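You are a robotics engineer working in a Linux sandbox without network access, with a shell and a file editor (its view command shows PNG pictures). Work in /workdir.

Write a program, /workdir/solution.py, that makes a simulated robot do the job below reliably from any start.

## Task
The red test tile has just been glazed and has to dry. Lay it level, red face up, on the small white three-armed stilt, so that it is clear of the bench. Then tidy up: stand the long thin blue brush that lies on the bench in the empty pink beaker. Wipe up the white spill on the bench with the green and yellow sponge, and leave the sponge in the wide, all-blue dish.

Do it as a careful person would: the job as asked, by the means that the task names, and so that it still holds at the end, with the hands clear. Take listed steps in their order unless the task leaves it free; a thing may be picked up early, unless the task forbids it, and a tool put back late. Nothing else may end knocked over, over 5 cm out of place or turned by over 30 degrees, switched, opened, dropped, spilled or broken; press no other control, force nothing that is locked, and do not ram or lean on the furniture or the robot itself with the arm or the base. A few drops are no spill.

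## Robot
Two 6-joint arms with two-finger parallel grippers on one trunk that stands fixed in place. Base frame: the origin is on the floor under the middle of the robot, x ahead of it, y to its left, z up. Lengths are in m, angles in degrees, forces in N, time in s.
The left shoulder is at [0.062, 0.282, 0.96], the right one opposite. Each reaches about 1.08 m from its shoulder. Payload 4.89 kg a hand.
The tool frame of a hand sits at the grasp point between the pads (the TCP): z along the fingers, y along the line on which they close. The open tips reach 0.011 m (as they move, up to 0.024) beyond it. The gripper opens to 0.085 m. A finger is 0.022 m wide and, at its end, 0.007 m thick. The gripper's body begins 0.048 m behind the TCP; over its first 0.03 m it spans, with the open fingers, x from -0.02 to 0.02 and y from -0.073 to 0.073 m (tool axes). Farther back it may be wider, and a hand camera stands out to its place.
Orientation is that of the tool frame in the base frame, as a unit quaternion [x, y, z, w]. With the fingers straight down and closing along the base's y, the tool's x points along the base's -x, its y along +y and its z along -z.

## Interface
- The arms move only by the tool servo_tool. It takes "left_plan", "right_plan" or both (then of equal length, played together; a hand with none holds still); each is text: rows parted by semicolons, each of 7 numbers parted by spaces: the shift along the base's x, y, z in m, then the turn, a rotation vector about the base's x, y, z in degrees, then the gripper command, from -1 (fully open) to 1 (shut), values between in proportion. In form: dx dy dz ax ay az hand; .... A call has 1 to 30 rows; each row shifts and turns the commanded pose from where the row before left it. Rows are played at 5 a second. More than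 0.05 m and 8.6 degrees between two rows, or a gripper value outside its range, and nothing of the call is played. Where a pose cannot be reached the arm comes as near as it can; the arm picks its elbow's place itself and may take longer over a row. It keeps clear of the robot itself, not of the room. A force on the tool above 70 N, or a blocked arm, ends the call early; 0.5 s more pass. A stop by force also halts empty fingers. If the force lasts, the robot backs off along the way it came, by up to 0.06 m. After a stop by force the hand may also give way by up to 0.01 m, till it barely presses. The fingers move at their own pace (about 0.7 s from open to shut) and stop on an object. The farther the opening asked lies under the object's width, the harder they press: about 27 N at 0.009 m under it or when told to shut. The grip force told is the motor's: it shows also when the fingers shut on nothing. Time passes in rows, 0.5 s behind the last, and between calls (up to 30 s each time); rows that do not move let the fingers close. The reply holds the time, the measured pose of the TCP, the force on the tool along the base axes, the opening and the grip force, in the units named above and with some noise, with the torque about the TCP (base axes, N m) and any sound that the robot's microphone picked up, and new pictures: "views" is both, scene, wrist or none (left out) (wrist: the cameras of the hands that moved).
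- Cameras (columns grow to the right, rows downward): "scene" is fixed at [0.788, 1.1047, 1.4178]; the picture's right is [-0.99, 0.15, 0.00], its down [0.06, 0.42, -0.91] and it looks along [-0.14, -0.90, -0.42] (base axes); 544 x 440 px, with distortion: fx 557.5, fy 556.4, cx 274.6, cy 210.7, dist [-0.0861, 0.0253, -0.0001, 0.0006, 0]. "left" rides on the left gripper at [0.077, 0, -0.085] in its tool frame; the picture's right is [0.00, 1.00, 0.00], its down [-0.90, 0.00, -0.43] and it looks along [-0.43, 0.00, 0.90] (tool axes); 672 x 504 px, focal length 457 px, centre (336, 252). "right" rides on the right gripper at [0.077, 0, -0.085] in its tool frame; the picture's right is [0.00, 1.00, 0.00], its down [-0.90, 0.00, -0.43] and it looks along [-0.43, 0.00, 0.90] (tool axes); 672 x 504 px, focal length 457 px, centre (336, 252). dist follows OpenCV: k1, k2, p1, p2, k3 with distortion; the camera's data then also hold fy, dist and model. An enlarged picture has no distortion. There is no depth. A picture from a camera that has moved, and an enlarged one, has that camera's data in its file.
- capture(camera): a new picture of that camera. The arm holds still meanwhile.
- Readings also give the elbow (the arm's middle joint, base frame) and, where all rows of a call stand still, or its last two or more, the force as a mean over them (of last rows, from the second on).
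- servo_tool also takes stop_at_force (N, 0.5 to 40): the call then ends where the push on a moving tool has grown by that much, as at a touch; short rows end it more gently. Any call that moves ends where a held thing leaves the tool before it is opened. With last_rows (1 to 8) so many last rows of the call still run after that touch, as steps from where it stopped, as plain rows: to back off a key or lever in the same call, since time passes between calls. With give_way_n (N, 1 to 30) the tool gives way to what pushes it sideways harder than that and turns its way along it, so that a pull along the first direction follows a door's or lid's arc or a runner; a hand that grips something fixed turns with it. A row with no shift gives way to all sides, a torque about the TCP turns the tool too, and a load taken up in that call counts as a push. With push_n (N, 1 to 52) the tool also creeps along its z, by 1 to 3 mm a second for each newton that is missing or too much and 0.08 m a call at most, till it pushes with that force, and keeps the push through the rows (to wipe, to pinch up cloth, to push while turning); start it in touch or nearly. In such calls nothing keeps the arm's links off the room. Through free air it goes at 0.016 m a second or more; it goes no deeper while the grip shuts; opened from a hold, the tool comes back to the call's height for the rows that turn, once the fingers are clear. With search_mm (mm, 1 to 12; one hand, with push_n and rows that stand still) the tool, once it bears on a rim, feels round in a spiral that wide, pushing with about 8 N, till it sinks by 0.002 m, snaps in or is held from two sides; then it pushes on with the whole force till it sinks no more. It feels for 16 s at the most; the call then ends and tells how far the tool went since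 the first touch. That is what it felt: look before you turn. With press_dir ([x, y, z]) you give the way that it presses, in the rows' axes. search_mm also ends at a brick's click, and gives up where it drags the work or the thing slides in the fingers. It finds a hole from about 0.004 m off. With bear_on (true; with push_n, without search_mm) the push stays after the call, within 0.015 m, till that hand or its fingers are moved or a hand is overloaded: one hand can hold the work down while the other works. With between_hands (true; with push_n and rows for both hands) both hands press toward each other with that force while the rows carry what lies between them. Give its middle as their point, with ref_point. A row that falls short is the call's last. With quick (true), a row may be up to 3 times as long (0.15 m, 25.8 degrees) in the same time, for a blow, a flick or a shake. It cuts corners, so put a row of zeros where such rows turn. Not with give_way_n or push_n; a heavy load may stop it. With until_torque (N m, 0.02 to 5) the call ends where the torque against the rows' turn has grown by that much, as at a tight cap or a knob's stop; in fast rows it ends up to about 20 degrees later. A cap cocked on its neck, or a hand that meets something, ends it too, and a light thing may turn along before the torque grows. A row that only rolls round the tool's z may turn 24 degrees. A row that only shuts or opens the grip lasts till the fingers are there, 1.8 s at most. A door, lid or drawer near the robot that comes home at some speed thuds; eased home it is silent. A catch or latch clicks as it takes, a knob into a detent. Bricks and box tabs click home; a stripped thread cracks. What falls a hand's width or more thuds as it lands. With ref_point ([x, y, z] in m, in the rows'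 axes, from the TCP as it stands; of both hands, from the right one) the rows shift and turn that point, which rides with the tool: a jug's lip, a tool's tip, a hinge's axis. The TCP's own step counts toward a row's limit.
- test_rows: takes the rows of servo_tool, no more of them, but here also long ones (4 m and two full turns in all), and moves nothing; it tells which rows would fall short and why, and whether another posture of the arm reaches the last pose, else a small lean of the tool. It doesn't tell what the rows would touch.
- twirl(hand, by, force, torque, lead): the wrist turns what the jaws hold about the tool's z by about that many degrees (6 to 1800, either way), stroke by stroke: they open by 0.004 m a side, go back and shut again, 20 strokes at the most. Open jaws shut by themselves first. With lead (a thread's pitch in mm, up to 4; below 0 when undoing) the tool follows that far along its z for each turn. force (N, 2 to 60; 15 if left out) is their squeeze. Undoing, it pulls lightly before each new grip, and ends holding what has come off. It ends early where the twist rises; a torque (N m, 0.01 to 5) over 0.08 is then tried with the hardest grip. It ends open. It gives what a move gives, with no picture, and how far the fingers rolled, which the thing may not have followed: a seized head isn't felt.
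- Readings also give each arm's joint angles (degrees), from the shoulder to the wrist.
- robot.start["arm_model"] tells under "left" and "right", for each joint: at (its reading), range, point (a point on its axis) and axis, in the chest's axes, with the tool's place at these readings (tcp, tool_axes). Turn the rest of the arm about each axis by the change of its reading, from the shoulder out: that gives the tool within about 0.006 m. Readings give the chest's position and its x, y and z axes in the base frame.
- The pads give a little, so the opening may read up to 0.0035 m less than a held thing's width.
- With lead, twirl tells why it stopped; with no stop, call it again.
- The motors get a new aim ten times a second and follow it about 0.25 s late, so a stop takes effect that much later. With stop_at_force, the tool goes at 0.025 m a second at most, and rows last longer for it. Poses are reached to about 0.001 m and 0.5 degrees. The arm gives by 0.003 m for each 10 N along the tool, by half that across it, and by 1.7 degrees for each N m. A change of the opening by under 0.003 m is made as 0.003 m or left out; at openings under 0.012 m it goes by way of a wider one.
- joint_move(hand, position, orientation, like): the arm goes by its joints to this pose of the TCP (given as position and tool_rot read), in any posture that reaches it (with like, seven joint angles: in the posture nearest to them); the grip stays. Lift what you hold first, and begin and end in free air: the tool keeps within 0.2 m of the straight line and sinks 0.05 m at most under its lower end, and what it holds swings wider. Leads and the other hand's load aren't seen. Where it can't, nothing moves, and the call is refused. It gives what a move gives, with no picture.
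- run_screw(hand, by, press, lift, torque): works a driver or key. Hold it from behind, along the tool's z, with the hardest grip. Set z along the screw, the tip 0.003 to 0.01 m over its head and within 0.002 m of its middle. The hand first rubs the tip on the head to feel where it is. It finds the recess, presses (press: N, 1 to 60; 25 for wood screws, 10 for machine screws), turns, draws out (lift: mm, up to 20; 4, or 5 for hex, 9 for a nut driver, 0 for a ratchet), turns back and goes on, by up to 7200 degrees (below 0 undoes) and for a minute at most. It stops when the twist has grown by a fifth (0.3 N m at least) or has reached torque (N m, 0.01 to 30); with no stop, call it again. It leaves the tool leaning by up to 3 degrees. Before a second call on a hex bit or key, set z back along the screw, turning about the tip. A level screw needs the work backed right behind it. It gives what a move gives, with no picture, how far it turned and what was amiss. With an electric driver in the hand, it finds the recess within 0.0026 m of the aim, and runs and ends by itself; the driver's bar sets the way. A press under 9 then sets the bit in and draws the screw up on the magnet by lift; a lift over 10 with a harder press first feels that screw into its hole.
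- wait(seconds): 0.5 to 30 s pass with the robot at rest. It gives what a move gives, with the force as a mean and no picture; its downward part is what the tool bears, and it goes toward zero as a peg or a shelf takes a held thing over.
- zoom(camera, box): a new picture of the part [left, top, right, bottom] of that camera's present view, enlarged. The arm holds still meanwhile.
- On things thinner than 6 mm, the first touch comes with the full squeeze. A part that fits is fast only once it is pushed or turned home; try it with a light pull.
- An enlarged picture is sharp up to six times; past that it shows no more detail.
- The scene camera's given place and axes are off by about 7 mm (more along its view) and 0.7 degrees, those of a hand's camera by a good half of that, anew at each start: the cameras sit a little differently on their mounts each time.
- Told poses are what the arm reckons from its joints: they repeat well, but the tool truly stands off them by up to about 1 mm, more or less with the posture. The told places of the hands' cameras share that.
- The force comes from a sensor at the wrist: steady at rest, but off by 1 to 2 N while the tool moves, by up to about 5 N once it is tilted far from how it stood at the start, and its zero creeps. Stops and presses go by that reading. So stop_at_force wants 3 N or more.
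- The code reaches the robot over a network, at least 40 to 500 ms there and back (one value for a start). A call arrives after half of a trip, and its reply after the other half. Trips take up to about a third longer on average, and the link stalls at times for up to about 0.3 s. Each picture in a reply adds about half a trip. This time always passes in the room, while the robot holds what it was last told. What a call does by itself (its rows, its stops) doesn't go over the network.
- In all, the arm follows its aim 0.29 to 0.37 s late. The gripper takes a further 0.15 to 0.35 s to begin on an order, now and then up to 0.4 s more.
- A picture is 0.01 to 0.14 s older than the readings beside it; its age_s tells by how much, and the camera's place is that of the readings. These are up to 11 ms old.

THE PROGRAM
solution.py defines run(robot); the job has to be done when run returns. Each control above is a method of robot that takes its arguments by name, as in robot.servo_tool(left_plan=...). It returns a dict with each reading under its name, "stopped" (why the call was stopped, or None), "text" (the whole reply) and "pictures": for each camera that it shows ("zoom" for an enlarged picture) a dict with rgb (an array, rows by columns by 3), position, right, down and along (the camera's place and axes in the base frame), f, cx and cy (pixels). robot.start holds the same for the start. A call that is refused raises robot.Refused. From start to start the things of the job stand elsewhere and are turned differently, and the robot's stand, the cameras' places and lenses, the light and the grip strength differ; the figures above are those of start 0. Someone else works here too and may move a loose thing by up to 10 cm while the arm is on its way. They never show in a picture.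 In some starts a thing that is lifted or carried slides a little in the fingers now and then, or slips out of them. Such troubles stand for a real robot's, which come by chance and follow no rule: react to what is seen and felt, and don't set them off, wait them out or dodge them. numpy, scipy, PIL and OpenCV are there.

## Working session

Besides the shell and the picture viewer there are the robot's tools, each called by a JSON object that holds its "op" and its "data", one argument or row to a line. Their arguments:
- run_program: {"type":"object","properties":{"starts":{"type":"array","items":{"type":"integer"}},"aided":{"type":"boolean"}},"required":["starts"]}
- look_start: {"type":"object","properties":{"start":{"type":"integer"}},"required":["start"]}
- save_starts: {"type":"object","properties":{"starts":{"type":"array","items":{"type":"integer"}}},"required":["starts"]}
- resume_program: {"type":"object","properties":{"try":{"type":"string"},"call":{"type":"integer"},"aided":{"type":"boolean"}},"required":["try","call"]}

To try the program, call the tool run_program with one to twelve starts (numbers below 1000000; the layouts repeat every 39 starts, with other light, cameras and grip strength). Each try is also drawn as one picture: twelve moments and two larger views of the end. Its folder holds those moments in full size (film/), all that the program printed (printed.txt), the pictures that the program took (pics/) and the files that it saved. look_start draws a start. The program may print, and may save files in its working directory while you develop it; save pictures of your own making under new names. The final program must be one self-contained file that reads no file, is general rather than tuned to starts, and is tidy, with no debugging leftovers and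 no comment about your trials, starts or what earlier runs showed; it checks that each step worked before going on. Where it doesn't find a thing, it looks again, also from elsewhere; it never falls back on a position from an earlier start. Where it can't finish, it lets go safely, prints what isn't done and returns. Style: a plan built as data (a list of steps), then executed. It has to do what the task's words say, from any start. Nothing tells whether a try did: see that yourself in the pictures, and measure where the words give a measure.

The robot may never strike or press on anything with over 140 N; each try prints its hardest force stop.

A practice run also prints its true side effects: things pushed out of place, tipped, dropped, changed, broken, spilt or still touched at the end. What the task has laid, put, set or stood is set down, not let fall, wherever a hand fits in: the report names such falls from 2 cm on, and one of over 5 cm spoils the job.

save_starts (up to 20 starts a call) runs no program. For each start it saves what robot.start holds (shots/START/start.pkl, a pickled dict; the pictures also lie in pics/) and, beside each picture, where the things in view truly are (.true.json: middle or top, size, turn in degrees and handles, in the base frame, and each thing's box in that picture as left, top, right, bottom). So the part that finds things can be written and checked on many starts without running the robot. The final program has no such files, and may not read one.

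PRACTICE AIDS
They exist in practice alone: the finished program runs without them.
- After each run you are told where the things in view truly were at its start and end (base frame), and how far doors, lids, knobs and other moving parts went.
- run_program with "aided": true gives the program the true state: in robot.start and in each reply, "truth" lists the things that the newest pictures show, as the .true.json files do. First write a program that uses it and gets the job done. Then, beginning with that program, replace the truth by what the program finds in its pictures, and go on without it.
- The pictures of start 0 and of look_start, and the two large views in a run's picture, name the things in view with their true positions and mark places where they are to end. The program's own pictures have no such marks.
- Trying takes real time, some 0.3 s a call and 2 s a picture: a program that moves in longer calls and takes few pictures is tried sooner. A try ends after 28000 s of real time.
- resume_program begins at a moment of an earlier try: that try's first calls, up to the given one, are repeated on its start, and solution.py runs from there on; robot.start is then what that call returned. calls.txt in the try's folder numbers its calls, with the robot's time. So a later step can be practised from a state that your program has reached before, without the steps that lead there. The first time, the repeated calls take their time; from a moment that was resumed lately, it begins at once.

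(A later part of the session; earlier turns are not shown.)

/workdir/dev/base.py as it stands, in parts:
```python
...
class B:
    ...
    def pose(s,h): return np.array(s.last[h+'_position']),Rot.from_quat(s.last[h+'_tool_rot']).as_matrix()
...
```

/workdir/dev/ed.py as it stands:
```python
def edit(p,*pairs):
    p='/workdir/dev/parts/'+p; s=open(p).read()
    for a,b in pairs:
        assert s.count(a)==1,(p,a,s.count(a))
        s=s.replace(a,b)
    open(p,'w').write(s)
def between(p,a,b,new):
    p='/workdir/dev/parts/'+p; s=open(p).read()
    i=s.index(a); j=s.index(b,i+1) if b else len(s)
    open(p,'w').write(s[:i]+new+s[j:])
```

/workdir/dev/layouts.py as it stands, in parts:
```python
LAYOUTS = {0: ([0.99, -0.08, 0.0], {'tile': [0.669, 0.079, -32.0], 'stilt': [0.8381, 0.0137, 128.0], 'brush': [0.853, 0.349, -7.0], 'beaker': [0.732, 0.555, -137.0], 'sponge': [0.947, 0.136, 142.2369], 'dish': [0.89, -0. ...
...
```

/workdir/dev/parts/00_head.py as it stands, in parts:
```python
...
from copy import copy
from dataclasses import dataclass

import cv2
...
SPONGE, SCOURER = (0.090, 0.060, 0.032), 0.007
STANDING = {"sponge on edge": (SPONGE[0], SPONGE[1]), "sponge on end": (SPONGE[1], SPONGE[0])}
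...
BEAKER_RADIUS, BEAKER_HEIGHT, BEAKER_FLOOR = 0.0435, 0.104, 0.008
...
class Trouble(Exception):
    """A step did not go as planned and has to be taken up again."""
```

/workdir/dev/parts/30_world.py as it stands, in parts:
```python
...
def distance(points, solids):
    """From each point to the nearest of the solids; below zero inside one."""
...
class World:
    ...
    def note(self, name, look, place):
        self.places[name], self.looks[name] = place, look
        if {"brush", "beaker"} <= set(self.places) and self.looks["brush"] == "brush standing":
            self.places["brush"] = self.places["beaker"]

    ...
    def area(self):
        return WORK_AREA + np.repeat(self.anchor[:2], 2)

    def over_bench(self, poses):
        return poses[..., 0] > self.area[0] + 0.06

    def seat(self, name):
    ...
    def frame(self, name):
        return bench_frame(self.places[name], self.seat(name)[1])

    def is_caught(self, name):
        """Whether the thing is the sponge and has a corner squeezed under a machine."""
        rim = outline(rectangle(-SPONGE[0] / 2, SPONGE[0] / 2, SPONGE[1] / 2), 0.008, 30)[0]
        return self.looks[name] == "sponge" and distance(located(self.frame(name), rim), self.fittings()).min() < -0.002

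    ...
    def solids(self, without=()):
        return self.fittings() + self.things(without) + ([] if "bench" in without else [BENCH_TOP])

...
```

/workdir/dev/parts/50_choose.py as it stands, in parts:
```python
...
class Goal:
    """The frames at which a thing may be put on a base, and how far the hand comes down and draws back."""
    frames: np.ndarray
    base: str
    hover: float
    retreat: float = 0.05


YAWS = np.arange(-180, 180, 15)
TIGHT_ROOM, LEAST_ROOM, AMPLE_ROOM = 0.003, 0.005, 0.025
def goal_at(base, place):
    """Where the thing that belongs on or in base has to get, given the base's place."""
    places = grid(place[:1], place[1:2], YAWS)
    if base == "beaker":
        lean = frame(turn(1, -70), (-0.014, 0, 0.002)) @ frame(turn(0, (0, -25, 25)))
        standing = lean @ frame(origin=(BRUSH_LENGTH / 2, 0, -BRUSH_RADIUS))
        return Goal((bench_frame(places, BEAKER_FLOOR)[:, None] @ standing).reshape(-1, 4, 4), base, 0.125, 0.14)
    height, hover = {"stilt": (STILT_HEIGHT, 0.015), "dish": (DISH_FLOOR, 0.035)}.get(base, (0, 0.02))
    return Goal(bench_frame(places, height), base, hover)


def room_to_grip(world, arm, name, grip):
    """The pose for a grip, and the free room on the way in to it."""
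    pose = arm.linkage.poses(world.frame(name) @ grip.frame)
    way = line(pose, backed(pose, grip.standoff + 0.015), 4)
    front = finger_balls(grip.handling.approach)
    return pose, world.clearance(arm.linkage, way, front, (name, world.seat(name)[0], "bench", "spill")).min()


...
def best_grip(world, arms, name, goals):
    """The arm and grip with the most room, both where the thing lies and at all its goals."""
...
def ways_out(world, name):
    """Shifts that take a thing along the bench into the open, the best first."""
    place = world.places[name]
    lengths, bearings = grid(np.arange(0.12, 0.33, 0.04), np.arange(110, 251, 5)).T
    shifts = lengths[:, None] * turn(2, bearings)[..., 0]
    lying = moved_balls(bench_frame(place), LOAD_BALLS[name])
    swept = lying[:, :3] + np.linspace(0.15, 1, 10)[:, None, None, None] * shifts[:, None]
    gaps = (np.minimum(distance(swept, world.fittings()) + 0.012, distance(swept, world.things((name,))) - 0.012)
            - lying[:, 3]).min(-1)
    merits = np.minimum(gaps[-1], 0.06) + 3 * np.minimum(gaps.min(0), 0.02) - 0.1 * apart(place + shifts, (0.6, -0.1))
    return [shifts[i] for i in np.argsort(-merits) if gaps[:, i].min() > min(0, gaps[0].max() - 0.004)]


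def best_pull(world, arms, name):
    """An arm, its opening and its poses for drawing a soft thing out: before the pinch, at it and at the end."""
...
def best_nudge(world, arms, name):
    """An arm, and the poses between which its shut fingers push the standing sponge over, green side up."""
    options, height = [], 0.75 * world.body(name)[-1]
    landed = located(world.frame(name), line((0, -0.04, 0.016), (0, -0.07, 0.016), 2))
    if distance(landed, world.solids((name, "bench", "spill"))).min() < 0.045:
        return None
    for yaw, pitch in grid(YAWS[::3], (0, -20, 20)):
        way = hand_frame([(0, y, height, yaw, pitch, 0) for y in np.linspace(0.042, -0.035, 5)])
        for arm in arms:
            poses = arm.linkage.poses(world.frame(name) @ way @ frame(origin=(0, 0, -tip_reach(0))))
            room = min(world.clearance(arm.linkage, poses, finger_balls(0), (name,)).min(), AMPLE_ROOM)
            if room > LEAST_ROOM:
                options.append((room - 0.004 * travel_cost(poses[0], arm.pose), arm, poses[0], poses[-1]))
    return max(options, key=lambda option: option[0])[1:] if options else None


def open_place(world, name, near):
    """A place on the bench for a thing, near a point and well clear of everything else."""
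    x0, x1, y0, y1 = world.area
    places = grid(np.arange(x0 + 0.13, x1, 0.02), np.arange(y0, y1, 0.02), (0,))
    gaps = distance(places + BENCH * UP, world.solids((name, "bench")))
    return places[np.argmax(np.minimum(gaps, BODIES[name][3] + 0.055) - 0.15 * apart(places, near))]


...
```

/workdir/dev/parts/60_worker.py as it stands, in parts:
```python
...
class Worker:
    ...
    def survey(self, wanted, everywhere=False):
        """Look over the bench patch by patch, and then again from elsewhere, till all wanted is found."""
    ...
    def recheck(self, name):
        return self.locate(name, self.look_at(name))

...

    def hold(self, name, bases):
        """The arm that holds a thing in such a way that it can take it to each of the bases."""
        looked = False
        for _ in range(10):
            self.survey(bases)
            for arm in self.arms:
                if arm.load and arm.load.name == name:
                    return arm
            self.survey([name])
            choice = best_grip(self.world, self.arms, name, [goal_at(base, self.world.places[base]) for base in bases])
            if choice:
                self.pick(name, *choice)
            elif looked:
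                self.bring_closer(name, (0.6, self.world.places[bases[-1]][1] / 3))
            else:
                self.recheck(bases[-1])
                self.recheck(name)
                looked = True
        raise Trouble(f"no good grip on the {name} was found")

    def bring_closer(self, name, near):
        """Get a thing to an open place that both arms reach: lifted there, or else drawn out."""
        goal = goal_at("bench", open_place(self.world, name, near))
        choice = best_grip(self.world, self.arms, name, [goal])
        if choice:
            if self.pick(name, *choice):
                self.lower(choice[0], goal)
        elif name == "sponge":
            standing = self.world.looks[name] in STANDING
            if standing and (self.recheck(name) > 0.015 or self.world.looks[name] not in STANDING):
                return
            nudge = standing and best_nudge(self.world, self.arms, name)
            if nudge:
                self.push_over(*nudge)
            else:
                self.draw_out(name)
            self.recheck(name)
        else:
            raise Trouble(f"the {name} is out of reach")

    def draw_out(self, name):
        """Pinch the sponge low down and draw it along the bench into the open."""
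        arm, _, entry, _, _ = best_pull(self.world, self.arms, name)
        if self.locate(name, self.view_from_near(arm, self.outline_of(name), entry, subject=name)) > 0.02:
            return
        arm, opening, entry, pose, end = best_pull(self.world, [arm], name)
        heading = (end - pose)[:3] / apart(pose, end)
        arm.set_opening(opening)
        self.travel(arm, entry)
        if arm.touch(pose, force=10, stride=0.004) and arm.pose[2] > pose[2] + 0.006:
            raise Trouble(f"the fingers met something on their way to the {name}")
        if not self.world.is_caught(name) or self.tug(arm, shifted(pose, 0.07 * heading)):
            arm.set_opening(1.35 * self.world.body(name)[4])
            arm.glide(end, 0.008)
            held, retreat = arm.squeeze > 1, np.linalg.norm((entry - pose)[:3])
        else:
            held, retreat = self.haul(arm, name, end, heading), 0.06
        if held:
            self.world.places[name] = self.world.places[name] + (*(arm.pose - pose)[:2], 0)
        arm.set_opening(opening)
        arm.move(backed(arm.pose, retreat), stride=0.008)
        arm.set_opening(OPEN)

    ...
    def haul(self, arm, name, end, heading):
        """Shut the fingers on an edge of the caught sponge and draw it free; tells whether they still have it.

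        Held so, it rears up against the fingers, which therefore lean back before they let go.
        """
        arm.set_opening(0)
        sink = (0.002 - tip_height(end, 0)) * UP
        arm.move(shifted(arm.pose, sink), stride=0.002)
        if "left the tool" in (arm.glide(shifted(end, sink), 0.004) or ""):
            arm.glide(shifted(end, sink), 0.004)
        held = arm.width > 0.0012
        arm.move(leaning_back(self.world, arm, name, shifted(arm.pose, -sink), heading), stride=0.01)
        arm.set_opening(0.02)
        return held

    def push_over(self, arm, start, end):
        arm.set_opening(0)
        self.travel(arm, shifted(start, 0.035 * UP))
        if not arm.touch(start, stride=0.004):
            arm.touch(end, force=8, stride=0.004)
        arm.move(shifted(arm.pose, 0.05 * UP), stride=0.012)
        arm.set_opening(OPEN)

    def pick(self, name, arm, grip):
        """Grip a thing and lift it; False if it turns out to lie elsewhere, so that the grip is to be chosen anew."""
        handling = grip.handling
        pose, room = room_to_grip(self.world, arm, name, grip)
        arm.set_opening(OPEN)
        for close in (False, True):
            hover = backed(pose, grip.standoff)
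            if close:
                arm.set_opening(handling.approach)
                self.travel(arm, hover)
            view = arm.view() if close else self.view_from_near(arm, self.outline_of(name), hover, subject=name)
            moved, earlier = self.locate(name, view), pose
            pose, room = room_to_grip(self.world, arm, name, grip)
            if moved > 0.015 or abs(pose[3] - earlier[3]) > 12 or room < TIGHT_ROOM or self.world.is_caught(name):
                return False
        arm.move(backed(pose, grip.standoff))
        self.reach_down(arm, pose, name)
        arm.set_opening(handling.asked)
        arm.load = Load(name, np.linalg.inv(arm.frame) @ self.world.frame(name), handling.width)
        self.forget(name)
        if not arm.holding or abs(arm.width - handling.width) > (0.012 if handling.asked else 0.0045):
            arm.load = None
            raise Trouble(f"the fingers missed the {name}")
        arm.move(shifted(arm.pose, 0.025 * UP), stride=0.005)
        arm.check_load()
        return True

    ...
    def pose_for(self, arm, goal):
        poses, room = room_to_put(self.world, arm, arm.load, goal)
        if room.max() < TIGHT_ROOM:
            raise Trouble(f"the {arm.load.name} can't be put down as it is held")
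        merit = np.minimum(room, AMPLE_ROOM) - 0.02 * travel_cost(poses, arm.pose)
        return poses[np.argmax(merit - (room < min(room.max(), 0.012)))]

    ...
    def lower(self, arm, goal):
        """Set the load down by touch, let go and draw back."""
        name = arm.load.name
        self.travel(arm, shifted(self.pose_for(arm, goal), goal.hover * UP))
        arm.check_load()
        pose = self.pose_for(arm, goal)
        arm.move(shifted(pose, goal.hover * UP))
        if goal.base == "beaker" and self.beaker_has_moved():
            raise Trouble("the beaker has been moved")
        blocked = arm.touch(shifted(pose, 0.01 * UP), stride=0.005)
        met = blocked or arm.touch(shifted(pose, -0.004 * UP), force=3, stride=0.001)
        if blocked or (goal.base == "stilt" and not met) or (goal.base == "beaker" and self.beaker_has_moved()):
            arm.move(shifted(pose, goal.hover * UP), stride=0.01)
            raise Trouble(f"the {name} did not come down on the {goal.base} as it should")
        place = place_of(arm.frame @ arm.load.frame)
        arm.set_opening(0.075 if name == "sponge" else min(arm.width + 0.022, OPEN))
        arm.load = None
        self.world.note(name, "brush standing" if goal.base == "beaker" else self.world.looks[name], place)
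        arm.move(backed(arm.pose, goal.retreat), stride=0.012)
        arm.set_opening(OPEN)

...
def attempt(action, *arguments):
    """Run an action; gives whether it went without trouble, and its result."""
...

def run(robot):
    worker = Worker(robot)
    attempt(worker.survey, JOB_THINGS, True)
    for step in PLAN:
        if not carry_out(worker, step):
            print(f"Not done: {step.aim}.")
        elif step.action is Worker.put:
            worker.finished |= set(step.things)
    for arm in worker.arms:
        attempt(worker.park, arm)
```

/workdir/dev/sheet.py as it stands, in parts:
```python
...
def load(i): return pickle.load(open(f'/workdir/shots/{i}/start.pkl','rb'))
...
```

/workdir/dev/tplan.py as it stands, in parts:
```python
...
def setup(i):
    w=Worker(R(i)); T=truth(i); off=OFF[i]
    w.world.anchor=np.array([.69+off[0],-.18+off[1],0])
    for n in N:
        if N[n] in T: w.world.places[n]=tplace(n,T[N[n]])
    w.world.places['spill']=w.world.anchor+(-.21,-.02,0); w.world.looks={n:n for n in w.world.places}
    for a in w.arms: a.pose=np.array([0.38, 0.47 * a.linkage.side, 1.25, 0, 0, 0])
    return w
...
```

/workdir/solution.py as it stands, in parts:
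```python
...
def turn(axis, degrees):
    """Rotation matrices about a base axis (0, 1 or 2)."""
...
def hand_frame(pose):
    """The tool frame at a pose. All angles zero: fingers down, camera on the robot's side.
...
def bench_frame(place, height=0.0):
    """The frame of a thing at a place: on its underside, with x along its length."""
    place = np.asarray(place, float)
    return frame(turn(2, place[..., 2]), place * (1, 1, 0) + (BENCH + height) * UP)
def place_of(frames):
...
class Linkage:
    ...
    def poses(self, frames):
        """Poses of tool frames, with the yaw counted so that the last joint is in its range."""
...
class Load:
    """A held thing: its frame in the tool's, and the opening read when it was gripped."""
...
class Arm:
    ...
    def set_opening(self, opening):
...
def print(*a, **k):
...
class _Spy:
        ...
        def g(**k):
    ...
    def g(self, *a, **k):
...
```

View /workdir/view/rec.png

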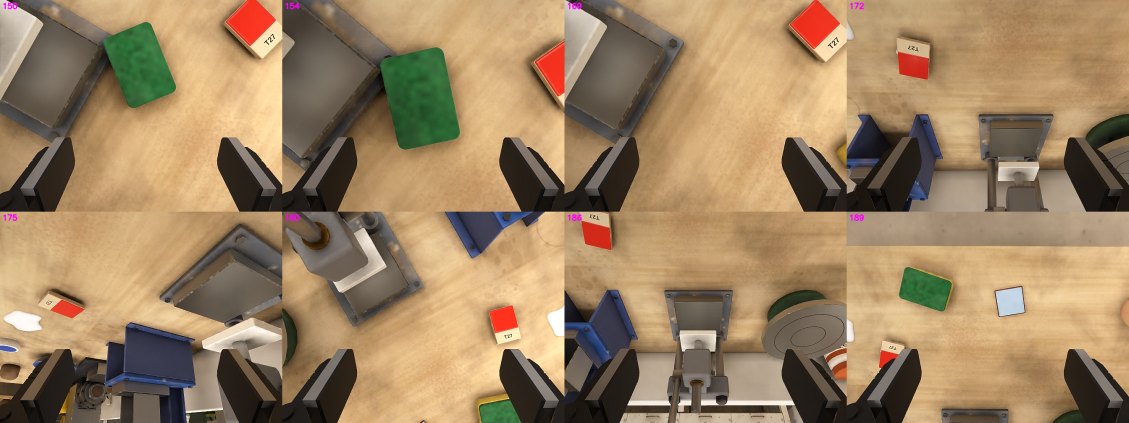

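```bash
cd /workdir/dev; python - <<'E'
from ed import *
edit('00_head.py',('from dataclasses import dataclass\n','from dataclasses import dataclass, field\n'))
edit('30_world.py',('''    def over_bench(self, poses):
        return poses[..., 0] > self.area[0] + 0.06
''','''    def over_bench(self, poses, margin=0.06):
        return poses[..., 0] > self.area[0] + margin
'''))
edit('50_choose.py',('''    """The frames at which a thing may be put on a base, and how far the hand comes down and draws back."""
''','''    """The frames at which a thing may be put on a base, and how far the hand comes down and draws back.

    If the thing rests in another way there, look names that way and stance is its frame in the thing's.
    """
'''),('''    retreat: float = 0.05
''','''    retreat: float = 0.05
    look: str = None
    stance: np.ndarray = field(default_factory=frame)
'''),('''        return Goal((bench_frame(places, BEAKER_FLOOR)[:, None] @ standing).reshape(-1, 4, 4), base, 0.125, 0.14)
''','''        frames = (bench_frame(places, BEAKER_FLOOR)[:, None] @ standing).reshape(-1, 4, 4)
        return Goal(frames, base, 0.125, 0.14, "brush standing")
'''),('''def room_to_grip(''','''def goal_on_end(place):
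    """Where the upturned sponge has to get to stand on an end, from which it can be pushed over."""
    stance = frame(np.array([(0, 1, 0), (0, 0, -1), (-1, 0, 0)]).T, (SPONGE[0] / 2, 0, SPONGE[2] / 2))
    frames = goal_at("bench", place).frames @ np.linalg.inv(stance)
    return Goal(frames, "bench", 0.02, 0.08, "sponge on end", stance)


def room_to_grip('''),('''    shifts = lengths[:, None] * turn(2, bearings)[..., 0]
''','''    shifts = lengths[:, None] * turn(2, bearings)[..., 0]
    shifts = shifts[world.over_bench(place + shifts, 0.11)]
'''),('''    if distance(landed, world.solids((name, "bench", "spill"))).min() < 0.045:
        return None
''','''    if distance(landed, world.solids((name, "bench", "spill"))).min() < 0.045 or not world.over_bench(landed).all():
        return None
'''),('''def open_place(world, name, near):''','''def open_place(world, name, near, margin=0.055):'''),('BODIES[name][3] + 0.055)','BODIES[name][3] + margin)'))
between('60_worker.py','    def hold(','    def draw_out','''    def hold(self, name, bases):
        """The arm that holds a thing in such a way that it can take it to each of the bases."""
        looked = False
        for tries_left in range(12, 0, -1):
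            self.survey(bases)
            for arm in self.arms:
                if arm.load and arm.load.name == name:
                    return arm
            self.survey([name])
            choice = best_grip(self.world, self.arms, name, [goal_at(base, self.world.places[base]) for base in bases])
            if choice and (self.world.looks[name] == name or tries_left <= 4):
                self.pick(name, *choice)
            elif looked:
                self.bring_closer(name, (0.6, self.world.places[bases[-1]][1] / 3))
            else:
                self.recheck(bases[-1])
                self.recheck(name)
                looked = True
        raise Trouble(f"no good grip on the {name} was found")

    def bring_closer(self, name, near):
        """Get a thing to an open place that both arms reach, lifted or else drawn there, and the right way up."""
        look = self.world.looks[name]
        if look in STANDING and (self.recheck(name) > 0.015 or self.world.looks[name] != look):
            return
        if look == "sponge upturned":
            goal = goal_on_end(open_place(self.world, name, near, margin=0.08))
        else:
            goal = goal_at("bench", open_place(self.world, name, near))
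        choice = best_grip(self.world, self.arms, name, [goal])
        if choice:
            if self.pick(name, *choice):
                self.lower(choice[0], goal)
        elif name == "sponge":
            nudge = look in STANDING and best_nudge(self.world, self.arms, name)
            if nudge:
                self.push_over(*nudge)
            else:
                self.draw_out(name)
            self.recheck(name)
        else:
            raise Trouble(f"the {name} is out of reach")

''')
edit('60_worker.py',('''            held, retreat = arm.squeeze > 1, np.linalg.norm((entry - pose)[:3])
        else:
            held, retreat = self.haul(arm, name, end, heading), 0.06
        if held:
            self.world.places[name] = self.world.places[name] + (*(arm.pose - pose)[:2], 0)
''','''            retreat = np.linalg.norm((entry - pose)[:3])
        else:
            self.haul(arm, name, end, heading)
            retreat = 0.06
        self.world.places[name] = self.world.places[name] + (*(arm.pose - pose)[:2], 0)
'''),('draw it free; tells whether they still have it.','draw it free.'),('''        held = arm.width > 0.0012
''',''),('''        arm.set_opening(0.02)
        return held
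''','''        arm.set_opening(0.02)
'''),('''        place = place_of(arm.frame @ arm.load.frame)
''','''        place = place_of(arm.frame @ arm.load.frame @ goal.stance)
'''),('''"brush standing" if goal.base == "beaker" else self.world.looks[name], place)''','''goal.look or self.world.looks[name], place)'''),
('''        handling = grip.handling
        pose, room''','''        handling, look = grip.handling, self.world.looks[name]
        pose, room'''),('''            if moved > 0.015 or abs(pose[3] - earlier[3]) > 12 or room < TIGHT_ROOM or self.world.is_caught(name):
                return False
''','''            changed = moved > 0.015 or abs(pose[3] - earlier[3]) > 12 or self.world.looks[name] != look
            if changed or room < TIGHT_ROOM or self.world.is_caught(name):
                return False
'''))
open('exp_j.py','w').write('''
def run(robot):
    i=27; w=Worker(robot); W=w.world; W.anchor=np.array(LAYOUTS[i][0]); W.places={k:np.array(v) for k,v in LAYOUTS[i][1].items()}
    W.looks={n:n for n in W.places}; W.places['tile']=W.places['stilt']; W.note('brush','brush standing',W.places['beaker'])
    W.note('sponge','sponge upturned',W.anchor+(-.108,.074,17)); W.note('spill','spill',W.anchor+(-.21,-.02,0)); w.finished={'tile','stilt','brush','beaker'}
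    w.beaker_has_moved=lambda: False
    print(attempt(w.hold,'sponge',['spill','dish'])[0],W.looks['sponge'])
''')
E
cd /workdir; sh dev/build.sh; cd dev; python - <<'E'
from tplan import *
for i in range(0,39,3):
    w=setup(i); W=w.world; W.places['tile']=W.places['stilt']; W.note('brush','brush standing',W.places['beaker'])
    near=(0.6,W.places['dish'][1]/3); W.note('sponge','sponge upturned',open_place(W,'sponge',W.anchor+(-.1,.13,0))+(0,0,i*17))
    pl=open_place(W,'sponge',near,.08); g=goal_on_end(pl); c=best_grip(W,w.arms,'sponge',[g])
    if not c: print(i,'none'); continue
    a,gr=c; L=Load('sponge',np.linalg.inv(gr.frame),.046); a.load=L; a.pose=room_to_grip(W,a,'sponge',gr)[0]; p0=a.pose; p=w.pose_for(a,g); a.load=None
    W.note('sponge','sponge on end',place_of(hand_frame(p)@L.frame@g.stance)); n=best_nudge(W,w.arms,'sponge')
    print(i,a.name,p0[3:].round(),p.round(2),'nudge',n and n[1][3:].round())
for i in range(39):
    w=setup(i); W=w.world; W.places['tile']=W.places['stilt']; W.note('brush','brush standing',W.places['beaker'])
    G=[goal_at(b,W.places[b]) for b in ('spill','dish')]
    if best_grip(W,w.arms,'sponge',G) or best_grip(W,w.arms,'sponge',[goal_at("bench", open_place(W,'sponge',(0.6,W.places['dish'][1]/3)))]): continue
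    try: a,o,e,p,end=best_pull(W,w.arms,'sponge'); print('pull',i,(end-p)[:2].round(2),(W.places['sponge']+(*(end-p)[:2],0)-W.anchor)[:2].round(2),end=' | ')
    except Trouble as t: print(i,t)
E
cd /workdir; sh dev/exp.sh exp_j.py; grep -c "w.beaker_has_moved=lambda" solution.py
```

```text
0 left [-0. 30.  0.] [  0.7   -0.24   0.93  90.   -60.     0.  ] nudge [0. 0. 0.]
3 right [51. 20.  0.] [ 6.6e-01 -5.0e-02  9.4e-01 -4.5e+01 -7.0e+01  0.0e+00] nudge [45. 20.  0.]
6 right [102.  20.   0.] [  0.66  -0.     0.94 -45.   -70.     0.  ] nudge [90. 20.  0.]
9 none
12 none
15 left [-105.   30.    0.] [   0.63   -0.26    0.93 -180.    -60.      0.  ] nudge None
18 left [-54.  30.   0.] [ 6.60e-01  6.00e-02  9.30e-01 -1.05e+02 -6.00e+01  0.00e+00] nudge [-60.  20.   0.]
21 right [-3. 20.  0.] [  0.66  -0.     0.94 -45.   -70.     0.  ] nudge [ 0. 20.  0.]
24 right [48. 20.  0.] [  0.61  -0.29   0.94  60.   -70.     0.  ] nudge [60. 20.  0.]
27 right [99. 30.  0.] [ 6.30e-01  6.00e-02  9.30e-01  1.65e+02 -6.00e+01  0.00e+00] nudge [120.  20.   0.]
30 none
33 none
36 left [-108.   30.    0.] [ 6.4e-01 -6.0e-02  9.2e-01 -1.2e+02 -6.0e+01  0.0e+00] nudge [-120.   20.    0.]
pull 0 [-0.2  0. ] [-0.24  0.22] | pull 6 [-0.32  0.  ] [-0.29  0.14] | pull 7 [-0.24  0.  ] [-0.21  0.14] | pull 10 [-0.23 -0.08] [-0.27  0.16] | pull 16 [-0.23  0.06] [-0.28  0.16] | pull 18 [-0.32  0.  ] [-0.28  0.14] | pull 19 [-0.24  0.  ] [-0.14  0.14] | pull 21 [-0.28  0.02] [-0.28  0.14] | pull 23 [-0.2   0.02] [-0.18  0.14] | pull 25 [-0.32  0.  ] [-0.3   0.14] | pull 26 [-0.32  0.03] [-0.31  0.17] | pull 27 [-0.2  -0.02] [-0.11  0.14] | pull 28 [-0.28  0.  ] [-0.12  0.16] | pull 35 [-0.24 -0.14] [-0.28  0.15] | pull 37 [-0.2  -0.02] [-0.11  0.13] | pull 38 [-0.32  0.  ] [-0.29  0.14] | 1
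```

```bash
cd /workdir; ls; ls dev dev/parts; cat dev/exp_j.py; cat dev/build.sh dev/exp.sh
```

```text
dev
pics
runs
shots
solution.py
start0
view
dev:
base.py
brief.sh
build.sh
calls.py
debug.py
ed.py
events.py
exp.sh
exp_a.py
exp_b.py
exp_c.py
exp_d.py
exp_e.py
exp_f.py
exp_g.py
exp_h.py
exp_i.py
exp_j.py
fing.py
lay.py
layouts.py
m2.py
mont.py
multi.py
offs.py
parts
pull27.npy
pull28.npy
rec.py
sheet.py
sol.py
sol_028.py
t1.py
t24.py
t_f.py
tab.py
tcal.py
tcmd.py
tex.py
tfind.py
tgap.py
thook.py
thook2.py
tlook.py
tmc.py
tmem.py
tmove.py
tmove2.py
tplace.py
tplan.py
tpull.py
tpull2.py
tpull3.py
tpull4.py
tpull5.py
tpull6.py
tri.py
trim.py
tscene.py
tsp.py
tyel.py
tzoom.py
vis0.py

dev/parts:
00_head.py
10_geom.py
20_vision.py
30_world.py
40_arm.py
50_choose.py
60_worker.py

def run(robot):
    i=27; w=Worker(robot); W=w.world; W.anchor=np.array(LAYOUTS[i][0]); W.places={k:np.array(v) for k,v in LAYOUTS[i][1].items()}
    W.looks={n:n for n in W.places}; W.places['tile']=W.places['stilt']; W.note('brush','brush standing',W.places['beaker'])
    W.note('sponge','sponge upturned',W.anchor+(-.108,.074,17)); W.note('spill','spill',W.anchor+(-.21,-.02,0)); w.finished={'tile','stilt','brush','beaker'}
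    w.beaker_has_moved=lambda: False
    print(attempt(w.hold,'sponge',['spill','dish'])[0],W.looks['sponge'])
cd /workdir; cat dev/parts/*.py > dev/sol.py; cat dev/sol.py dev/debug.py > solution.py
cd /workdir; cat dev/parts/*.py > dev/sol.py; cat dev/sol.py dev/layouts.py dev/$1 dev/debug.py > solution.py
```

```bash
cd /workdir; cat dev/parts/60_worker.py
```

```text
# ---------------------------------------------------------------- the work

JOB_THINGS = ("tile", "stilt", "brush", "beaker", "sponge", "dish", "spill")
BYSTANDERS = ("pan", "plaque")


def disc(place, radius, cell, height=0.0):
    """Points that fill a level disc round a place."""
    span = np.arange(-radius, radius + cell / 2, cell)
    points = grid(span + place[0], span + place[1], (BENCH + height,))
    return points[apart(points, place) <= radius]


def some(points, count=17):
    return points[np.linspace(0, len(points) - 1, count).astype(int)]


class Worker:
    def __init__(self, robot):
        self.robot, self.world, self.lookout = robot, World(), Lookout(robot)
        self.arms = self.left, self.right = Arm(robot, "left"), Arm(robot, "right")
        self.finished, self.last_seen = set(), np.zeros(3)
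        self.stain, self.whiteness = None, None

    @property
    def clock(self):
        return max(arm.clock for arm in self.arms)

    # ---- getting about

    def go(self, arm, pose):
        """Take a hand to a pose. Close to the beaker it goes in short steps, with a glance before each."""
        if travel_cost(arm.pose, pose) < 0.002:
            return
        for _ in range(4):
            route = self.world.route(arm.linkage, arm.pose, pose, arm.front, arm.load)
            if route is not None:
                break
        else:
            raise Trouble("there is no free way for the arm")
        for via in route:
            leg = line(arm.pose, via, int(travel_cost(arm.pose, via) / 0.05) + 2)
            for index in np.flatnonzero(self.world.beaker_margin(leg[1:], arm.front) < 0.02):
                if index:
                    arm.move(leg[index])
                if self.beaker_has_moved():
                    raise Trouble("the beaker has been moved")
            arm.move(via)

    def park(self, arm):
        self.go(arm, np.array([0.38, 0.47 * arm.linkage.side, 1.25, 0, 0, 0]))

    def travel(self, arm, pose):
        """Take one hand to a pose, with the other out of its way."""
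        if self.lookout.sighting is None:
            self.beaker_has_moved()
        self.park(self.right if arm is self.left else self.left)
        self.go(arm, pose)

    # ---- looking

    def beaker_has_moved(self):
        """Glance at the beaker with the fixed camera, and note its place."""
        before = self.world.places.get("beaker")
        if before is None:
            return False
        self.world.note("beaker", "beaker", self.lookout.follow(before))
        return apart(self.world.places["beaker"], before) > 0

    def get_bearings(self):
        """Calibrate the hand cameras and find the extruder, which tells where all fittings are."""
        for arm, y in ((self.left, 0.14), (self.right, -0.14)):
            pictures = [self.robot.start["pictures"][arm.name]]
            self.travel(arm, np.array([0.48, y, 1.24, 0, 0, 0]))
            arm.mount_error = mount_error(pictures + [arm.picture()], arm.frame)
        shape = SHAPES["extruder"]
        for arm, y, yaw in ((self.right, -0.13, 0), (self.right, -0.3, 15), (self.left, 0.05, -15)):
            self.travel(arm, np.array([0.5, y, 1.22, yaw, 15, 0]))
            place, score = find(shape, arm.view(), (0.5, 1.3, -0.5, 0.2), seeds=4)
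            if score > shape.enough:
                break
        else:
            raise Trouble("the bench's machines are not to be seen")
        for _ in range(2):
            ahead = min(place[0] - 0.24, self.right.pose[0] + 0.16)
            self.travel(self.right, np.array([ahead, place[1], 1.14, 0, 15, 0]))
            closer, score = find(shape, self.right.view(), around(place, 0.3), seeds=4)
            place = closer if score > shape.enough else place
        self.world.anchor = place

    def view_of(self, points, reach, arms=None, **options):
        """A view of some points, by that one of the arms which can see them best."""
        arms = arms or [arm for arm in self.arms if arm.load] or self.arms
        options = [(*best_viewpoint(self.world, arm, some(points), reach, **options), arm) for arm in arms]
        pose, _, arm = max(options, key=lambda option: option[1])
        if pose is None:
            raise Trouble("no hand can get a view")
        self.travel(arm, pose)
        return arm.view()

    def view_from_near(self, arm, points, near, **options):
        """A view by an arm that stays close to the pose that it is to work from."""
        level = arm.load and arm.load.name != "brush"
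        attitudes = near[3:] + grid((0, -20, 20), (0,) if level else (0, -15, 15, -30, 30, -45, 45), (0,))
        return self.view_of(points, 0.2, [arm], near=near, attitudes=attitudes, **options)

    def outline_of(self, name):
        """The points that a camera has to see to find a thing."""
        return located(self.world.frame(name), np.vstack([probe.less for probe in self.world.shape(name).probes]))

    def spot(self, view, name, area):
        """Note where a thing is if it shows in a view, even in part; tells whether it does."""
        shape, view = self.world.shape(name), view.lowered(self.world.seat(name)[1])
        look, place, score = recognise(name, view, area)
        near, fit = refit(shape, view, self.world.places[name])
        share = view.match(shape.probes, bench_frame(near))[1]
        if fit > shape.enough * max(share, 0.55) and not score > max(fit, shape.enough):
            look, place = self.world.looks[name], near
        elif score <= shape.enough:
            return False
        self.world.note(name, look, place)
        return True

    def survey(self, wanted, everywhere=False):
        """Look over the bench patch by patch, and then again from elsewhere, till all wanted is found."""
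        if self.world.anchor is None:
            self.get_bearings()
        x0, x1, y0, y1 = self.world.area
        patches = grid(np.linspace(x0, x1, 5)[1::2], np.linspace(y0, y1, 9)[1::2], (0,))
        order = patches[:, 1] + 0.1 * patches[:, 0] if everywhere else apart(patches, self.last_seen)
        eyes = [[] for _ in patches]
        scores = {name: SHAPES[name].enough for name in (*wanted, *BYSTANDERS) if name not in self.world.places}
        for index in np.tile(np.argsort(order), 3):
            if all(name in self.world.places for name in wanted) and (all(eyes) or not everywhere):
                return
            points = disc(patches[index], 0.17, 0.04, 0.01)
            view = self.view_of(points[distance(points, self.world.fittings()) > 0.005], 0.42, unlike=eyes[index])
            eyes[index].append(view.eye)
            for name in scores:
                look, place, score = recognise(name, view, self.world.area)
                if score > scores[name]:
                    self.world.note(name, look, place)
                    scores[name] = score
        missing = [name for name in wanted if name not in self.world.places]
        if missing:
            raise Trouble(f"the {' and the '.join(missing)} can't be found")

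    def forget(self, name):
        self.last_seen = self.world.places.pop(name)

    def locate(self, name, view, arm=None):
        """Bring a thing's place up to date from a view, else from round about; tells how far it was off."""
        before = self.world.places[name]
        area, unseen, eyes = around(before, 0.22), disc(before, 0.13, 0.03), [view.eye]
        for other in set(self.world.places) - self.finished - {name, "spill"}:
            if self.world.looks[other] in SHAPES and apart(self.world.places[other], before) < 0.2:
                self.spot(view, other, area)
        while not self.spot(view, name, area):
            if len(eyes) > 3:
                self.forget(name)
                raise Trouble(f"the {name} is no longer where it was")
            if arm and arm.load:
                view = self.view_from_near(arm, unseen, arm.pose, subject=name, unlike=eyes)
            else:
                view = self.view_of(unseen, 0.33, subject=name, unlike=eyes)
            eyes.append(view.eye)
        return float(apart(self.world.places[name], before)) if len(eyes) == 1 else np.inf

    def look_at(self, name, reach=0.25):
        return self.view_of(self.outline_of(name), reach, subject=name)

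    def recheck(self, name):
        return self.locate(name, self.look_at(name))

    # ---- taking hold

    def hold(self, name, bases):
        """The arm that holds a thing in such a way that it can take it to each of the bases."""
        looked = False
        for tries_left in range(12, 0, -1):
            self.survey(bases)
            for arm in self.arms:
                if arm.load and arm.load.name == name:
                    return arm
            self.survey([name])
            choice = best_grip(self.world, self.arms, name, [goal_at(base, self.world.places[base]) for base in bases])
            if choice and (self.world.looks[name] == name or tries_left <= 4):
                self.pick(name, *choice)
            elif looked:
                self.bring_closer(name, (0.6, self.world.places[bases[-1]][1] / 3))
            else:
                self.recheck(bases[-1])
                self.recheck(name)
                looked = True
        raise Trouble(f"no good grip on the {name} was found")

    def bring_closer(self, name, near):
        """Get a thing to an open place that both arms reach, lifted or else drawn there, and the right way up."""
        look = self.world.looks[name]
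        if look in STANDING and (self.recheck(name) > 0.015 or self.world.looks[name] != look):
            return
        if look == "sponge upturned":
            goal = goal_on_end(open_place(self.world, name, near, margin=0.08))
        else:
            goal = goal_at("bench", open_place(self.world, name, near))
        choice = best_grip(self.world, self.arms, name, [goal])
        if choice:
            if self.pick(name, *choice):
                self.lower(choice[0], goal)
        elif name == "sponge":
            nudge = look in STANDING and best_nudge(self.world, self.arms, name)
            if nudge:
                self.push_over(*nudge)
            else:
                self.draw_out(name)
            self.recheck(name)
        else:
            raise Trouble(f"the {name} is out of reach")

    def draw_out(self, name):
        """Pinch the sponge low down and draw it along the bench into the open."""
        arm, _, entry, _, _ = best_pull(self.world, self.arms, name)
        if self.locate(name, self.view_from_near(arm, self.outline_of(name), entry, subject=name)) > 0.02:
            return
        arm, opening, entry, pose, end = best_pull(self.world, [arm], name)
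        heading = (end - pose)[:3] / apart(pose, end)
        arm.set_opening(opening)
        self.travel(arm, entry)
        if arm.touch(pose, force=10, stride=0.004) and arm.pose[2] > pose[2] + 0.006:
            raise Trouble(f"the fingers met something on their way to the {name}")
        if not self.world.is_caught(name) or self.tug(arm, shifted(pose, 0.07 * heading)):
            arm.set_opening(1.35 * self.world.body(name)[4])
            arm.glide(end, 0.008)
            retreat = np.linalg.norm((entry - pose)[:3])
        else:
            self.haul(arm, name, end, heading)
            retreat = 0.06
        self.world.places[name] = self.world.places[name] + (*(arm.pose - pose)[:2], 0)
        arm.set_opening(opening)
        arm.move(backed(arm.pose, retreat), stride=0.008)
        arm.set_opening(OPEN)

    def tug(self, arm, goal):
        """Try to free the caught sponge by a firm grip on its whole width; tells whether it came."""
        arm.set_opening(0.016)
        return arm.squeeze > 20 and not arm.glide(goal, 0.005) and arm.squeeze > 15 and arm.drag < 12

    def haul(self, arm, name, end, heading):
        """Shut the fingers on an edge of the caught sponge and draw it free.

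        Held so, it rears up against the fingers, which therefore lean back before they let go.
        """
        arm.set_opening(0)
        sink = (0.002 - tip_height(end, 0)) * UP
        arm.move(shifted(arm.pose, sink), stride=0.002)
        if "left the tool" in (arm.glide(shifted(end, sink), 0.004) or ""):
            arm.glide(shifted(end, sink), 0.004)
        arm.move(leaning_back(self.world, arm, name, shifted(arm.pose, -sink), heading), stride=0.01)
        arm.set_opening(0.02)

    def push_over(self, arm, start, end):
        arm.set_opening(0)
        self.travel(arm, shifted(start, 0.035 * UP))
        if not arm.touch(start, stride=0.004):
            arm.touch(end, force=8, stride=0.004)
        arm.move(shifted(arm.pose, 0.05 * UP), stride=0.012)
        arm.set_opening(OPEN)

    def pick(self, name, arm, grip):
        """Grip a thing and lift it; False if it turns out to lie elsewhere, so that the grip is to be chosen anew."""
        handling, look = grip.handling, self.world.looks[name]
        pose, room = room_to_grip(self.world, arm, name, grip)
        arm.set_opening(OPEN)
        for close in (False, True):
            hover = backed(pose, grip.standoff)
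            if close:
                arm.set_opening(handling.approach)
                self.travel(arm, hover)
            view = arm.view() if close else self.view_from_near(arm, self.outline_of(name), hover, subject=name)
            moved, earlier = self.locate(name, view), pose
            pose, room = room_to_grip(self.world, arm, name, grip)
            changed = moved > 0.015 or abs(pose[3] - earlier[3]) > 12 or self.world.looks[name] != look
            if changed or room < TIGHT_ROOM or self.world.is_caught(name):
                return False
        arm.move(backed(pose, grip.standoff))
        self.reach_down(arm, pose, name)
        arm.set_opening(handling.asked)
        arm.load = Load(name, np.linalg.inv(arm.frame) @ self.world.frame(name), handling.width)
        self.forget(name)
        if not arm.holding or abs(arm.width - handling.width) > (0.012 if handling.asked else 0.0045):
            arm.load = None
            raise Trouble(f"the fingers missed the {name}")
        arm.move(shifted(arm.pose, 0.025 * UP), stride=0.005)
        arm.check_load()
        return True

    def reach_down(self, arm, pose, name):
        """Bring the open fingers round a thing; for a thin one, they feel for the bench first."""
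        tips = tip_height(pose, arm.opening)
        thin = tips < 0.008
        stop = shifted(pose, (0.004 - tips) * UP) if thin else pose
        if arm.touch(stop, stride=0.004):
            if arm.pose[2] > max(pose[2], stop[2]) + 0.003:
                raise Trouble(f"the fingers met something on their way to the {name}")
            pose = shifted(arm.pose, max(tips, 0.001) * UP) if thin else arm.pose
        elif thin and arm.touch(shifted(pose, -(tips + 0.003) * UP), stride=0.001):
            pose[2] = np.clip(arm.pose[2] + tips, pose[2] - 0.0015, pose[2] + 0.002)
        arm.move(pose, stride=0.003)

    # ---- putting down

    def pose_for(self, arm, goal):
        poses, room = room_to_put(self.world, arm, arm.load, goal)
        if room.max() < TIGHT_ROOM:
            raise Trouble(f"the {arm.load.name} can't be put down as it is held")
        merit = np.minimum(room, AMPLE_ROOM) - 0.02 * travel_cost(poses, arm.pose)
        return poses[np.argmax(merit - (room < min(room.max(), 0.012)))]

    def put(self, name, base):
        """Take a thing to its base, which is looked at once more just before it is set down."""
        arm = self.hold(name, [base])
        for _ in range(4):
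            goal = goal_at(base, self.world.places[base])
            hover = shifted(self.pose_for(arm, goal), goal.hover * UP)
            if self.locate(base, self.view_from_near(arm, self.outline_of(base), hover, subject=base), arm) < 0.02:
                return self.lower(arm, goal_at(base, self.world.places[base]))
        raise Trouble(f"the {base} is not seen in the same place twice")

    def lower(self, arm, goal):
        """Set the load down by touch, let go and draw back."""
        name = arm.load.name
        self.travel(arm, shifted(self.pose_for(arm, goal), goal.hover * UP))
        arm.check_load()
        pose = self.pose_for(arm, goal)
        arm.move(shifted(pose, goal.hover * UP))
        if goal.base == "beaker" and self.beaker_has_moved():
            raise Trouble("the beaker has been moved")
        blocked = arm.touch(shifted(pose, 0.01 * UP), stride=0.005)
        met = blocked or arm.touch(shifted(pose, -0.004 * UP), force=3, stride=0.001)
        if blocked or (goal.base == "stilt" and not met) or (goal.base == "beaker" and self.beaker_has_moved()):
            arm.move(shifted(pose, goal.hover * UP), stride=0.01)
            raise Trouble(f"the {name} did not come down on the {goal.base} as it should")
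        place = place_of(arm.frame @ arm.load.frame @ goal.stance)
        arm.set_opening(0.075 if name == "sponge" else min(arm.width + 0.022, OPEN))
        arm.load = None
        self.world.note(name, goal.look or self.world.looks[name], place)
        arm.move(backed(arm.pose, goal.retreat), stride=0.012)
        arm.set_opening(OPEN)

    def free_hands(self):
        """After trouble: draw the hands back, set down what they still hold, and open them."""
        for arm in self.arms:
            arm.settle()
            if arm.holding:
                arm.glide(shifted(arm.pose, 0.02 * UP), 0.005)
                self.lower(arm, goal_at("bench", open_place(self.world, arm.load.name, arm.pose)))
            else:
                if arm.load:
                    self.last_seen, arm.load = arm.pose, None
                arm.set_opening(min(arm.width + 0.02, OPEN))
                if arm.pose[2] < BENCH + 0.1:
                    arm.glide(backed(arm.pose, 0.05), 0.01)
                arm.set_opening(OPEN)

    # ---- wiping

    def see_stain(self):
        """Look at the whole of the spill's place, and note the points that are white."""
        unseen = disc(self.world.places["spill"], 0.075, 0.002)
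        unseen = unseen[distance(unseen, self.world.solids(("spill", "bench"))) > 0.01]
        count, stain, eyes = len(unseen), [], []
        while len(unseen) > 0.03 * count and len(eyes) < 4:
            loaded = [arm for arm in self.arms if arm.load]
            view = (self.view_from_near(loaded[0], unseen, loaded[0].pose, unlike=eyes) if loaded
                    else self.view_of(unseen, 0.28, unlike=eyes))
            eyes.append(view.eye)
            white = np.min([view.sample("white", unseen + 0.0015 * way) for way in circle(1, 0, 4)[1]], 0)
            if self.whiteness is None:
                self.whiteness = np.nanpercentile(white, 85)
            stain.append(unseen[white > 0.55 * self.whiteness])
            unseen = unseen[np.isnan(white)]
        self.stain = np.vstack(stain)

    def wipe(self, name, base):
        """Press the sponge on the bench and take it to and fro over what is still white."""
        self.survey([base])
        if self.stain is None:
            self.see_stain()
        arm = self.hold(name, [base, "dish"])
        for overshoot in (0.02, 0.01, 0.0):
            way, room = wiping_way(self.world, arm, self.stain, overshoot)
            if room > LEAST_ROOM:
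                break
        else:
            raise Trouble("there is no room to wipe")
        self.travel(arm, shifted(way[0], 0.02 * UP))
        arm.check_load()
        arm.touch(shifted(way[0], -0.006 * UP), force=6)
        sunk = arm.pose[2] - way[0, 2]
        for pose in way[1:]:
            arm.move(shifted(pose, sunk * UP), stride=0.012)
        arm.move(shifted(arm.pose, 0.03 * UP), stride=0.008)

    # ---- checking the results

    def rests_level(self, name, base):
        """Seen from two sides, the tile is level, clear of the bench and over the stilt's middle."""
        views = [self.look_at(name, 0.18)]
        self.locate(name, views[0])
        views.append(self.view_of(self.outline_of(name), 0.18, subject=name, unlike=[views[0].eye]))
        guess = self.world.frame(name)
        seen, score = fit_in_space(SHAPES[name], views, guess, guess, (0.002, 0.002, 0.002, 2, 2, 2))
        height, off = seen[2, 3] - BENCH, apart(seen[:3, 3], self.world.places[base])
        tilt = np.degrees(np.arccos(min(seen[2, 2], 1)))
        return score > 0.4 and height > 0.001 and tilt < 8 and off < 0.012

    def stands_in(self, name, base):
        """Seen from above, the blue handle shows in the mouth of the beaker."""
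        view = self.look_at(base)
        self.locate(base, view)
        mouth = disc(self.world.places[base], BEAKER_RADIUS - 0.005, 0.001, BEAKER_HEIGHT)
        if np.sum(view.sample("blue", mouth) > 0.3) > 40:
            return True
        self.forget(name)
        return False

    def is_clean(self, name, base):
        self.see_stain()
        return len(self.stain) < 5

    def lies_in(self, name, base):
        view = self.look_at(name)
        self.locate(name, view)
        self.spot(view, base, around(self.world.places[base], 0.2))
        return apart(self.world.places[name], self.world.places[base]) < 0.02


# ---------------------------------------------------------------- the plan

@dataclass
class Step:
    aim: str
    action: callable
    check: callable
    things: tuple
    attempts: int = 8
    seconds: float = 900


PLAN = [
    Step("lay the tile level on the stilt", Worker.put, Worker.rests_level, ("tile", "stilt")),
    Step("stand the brush in the beaker", Worker.put, Worker.stands_in, ("brush", "beaker")),
    Step("wipe up the spill", Worker.wipe, Worker.is_clean, ("sponge", "spill")),
    Step("leave the sponge in the dish", Worker.put, Worker.lies_in, ("sponge", "dish")),
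]


def attempt(action, *arguments):
    """Run an action; gives whether it went without trouble, and its result."""
    try:
        return True, action(*arguments)
    except Trouble as trouble:
        print(f"Trouble: {trouble}.")
        return False, None


def carry_out(worker, step):
    """Work at a step till its check confirms it; tells whether it did."""
    worker.finished -= set(step.things)
    deadline = worker.clock + step.seconds
    for _ in range(step.attempts):
        smooth, _ = attempt(step.action, worker, *step.things)
        if smooth:
            smooth, confirmed = attempt(step.check, worker, *step.things)
            if confirmed:
                return True
        if not smooth:
            attempt(worker.free_hands)
        if worker.clock > deadline:
            break
    attempt(worker.free_hands)
    return False


def run(robot):
    worker = Worker(robot)
    attempt(worker.survey, JOB_THINGS, True)
    for step in PLAN:
        if not carry_out(worker, step):
            print(f"Not done: {step.aim}.")
        elif step.action is Worker.put:
            worker.finished |= set(step.things)
    for arm in worker.arms:
        attempt(worker.park, arm)
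```

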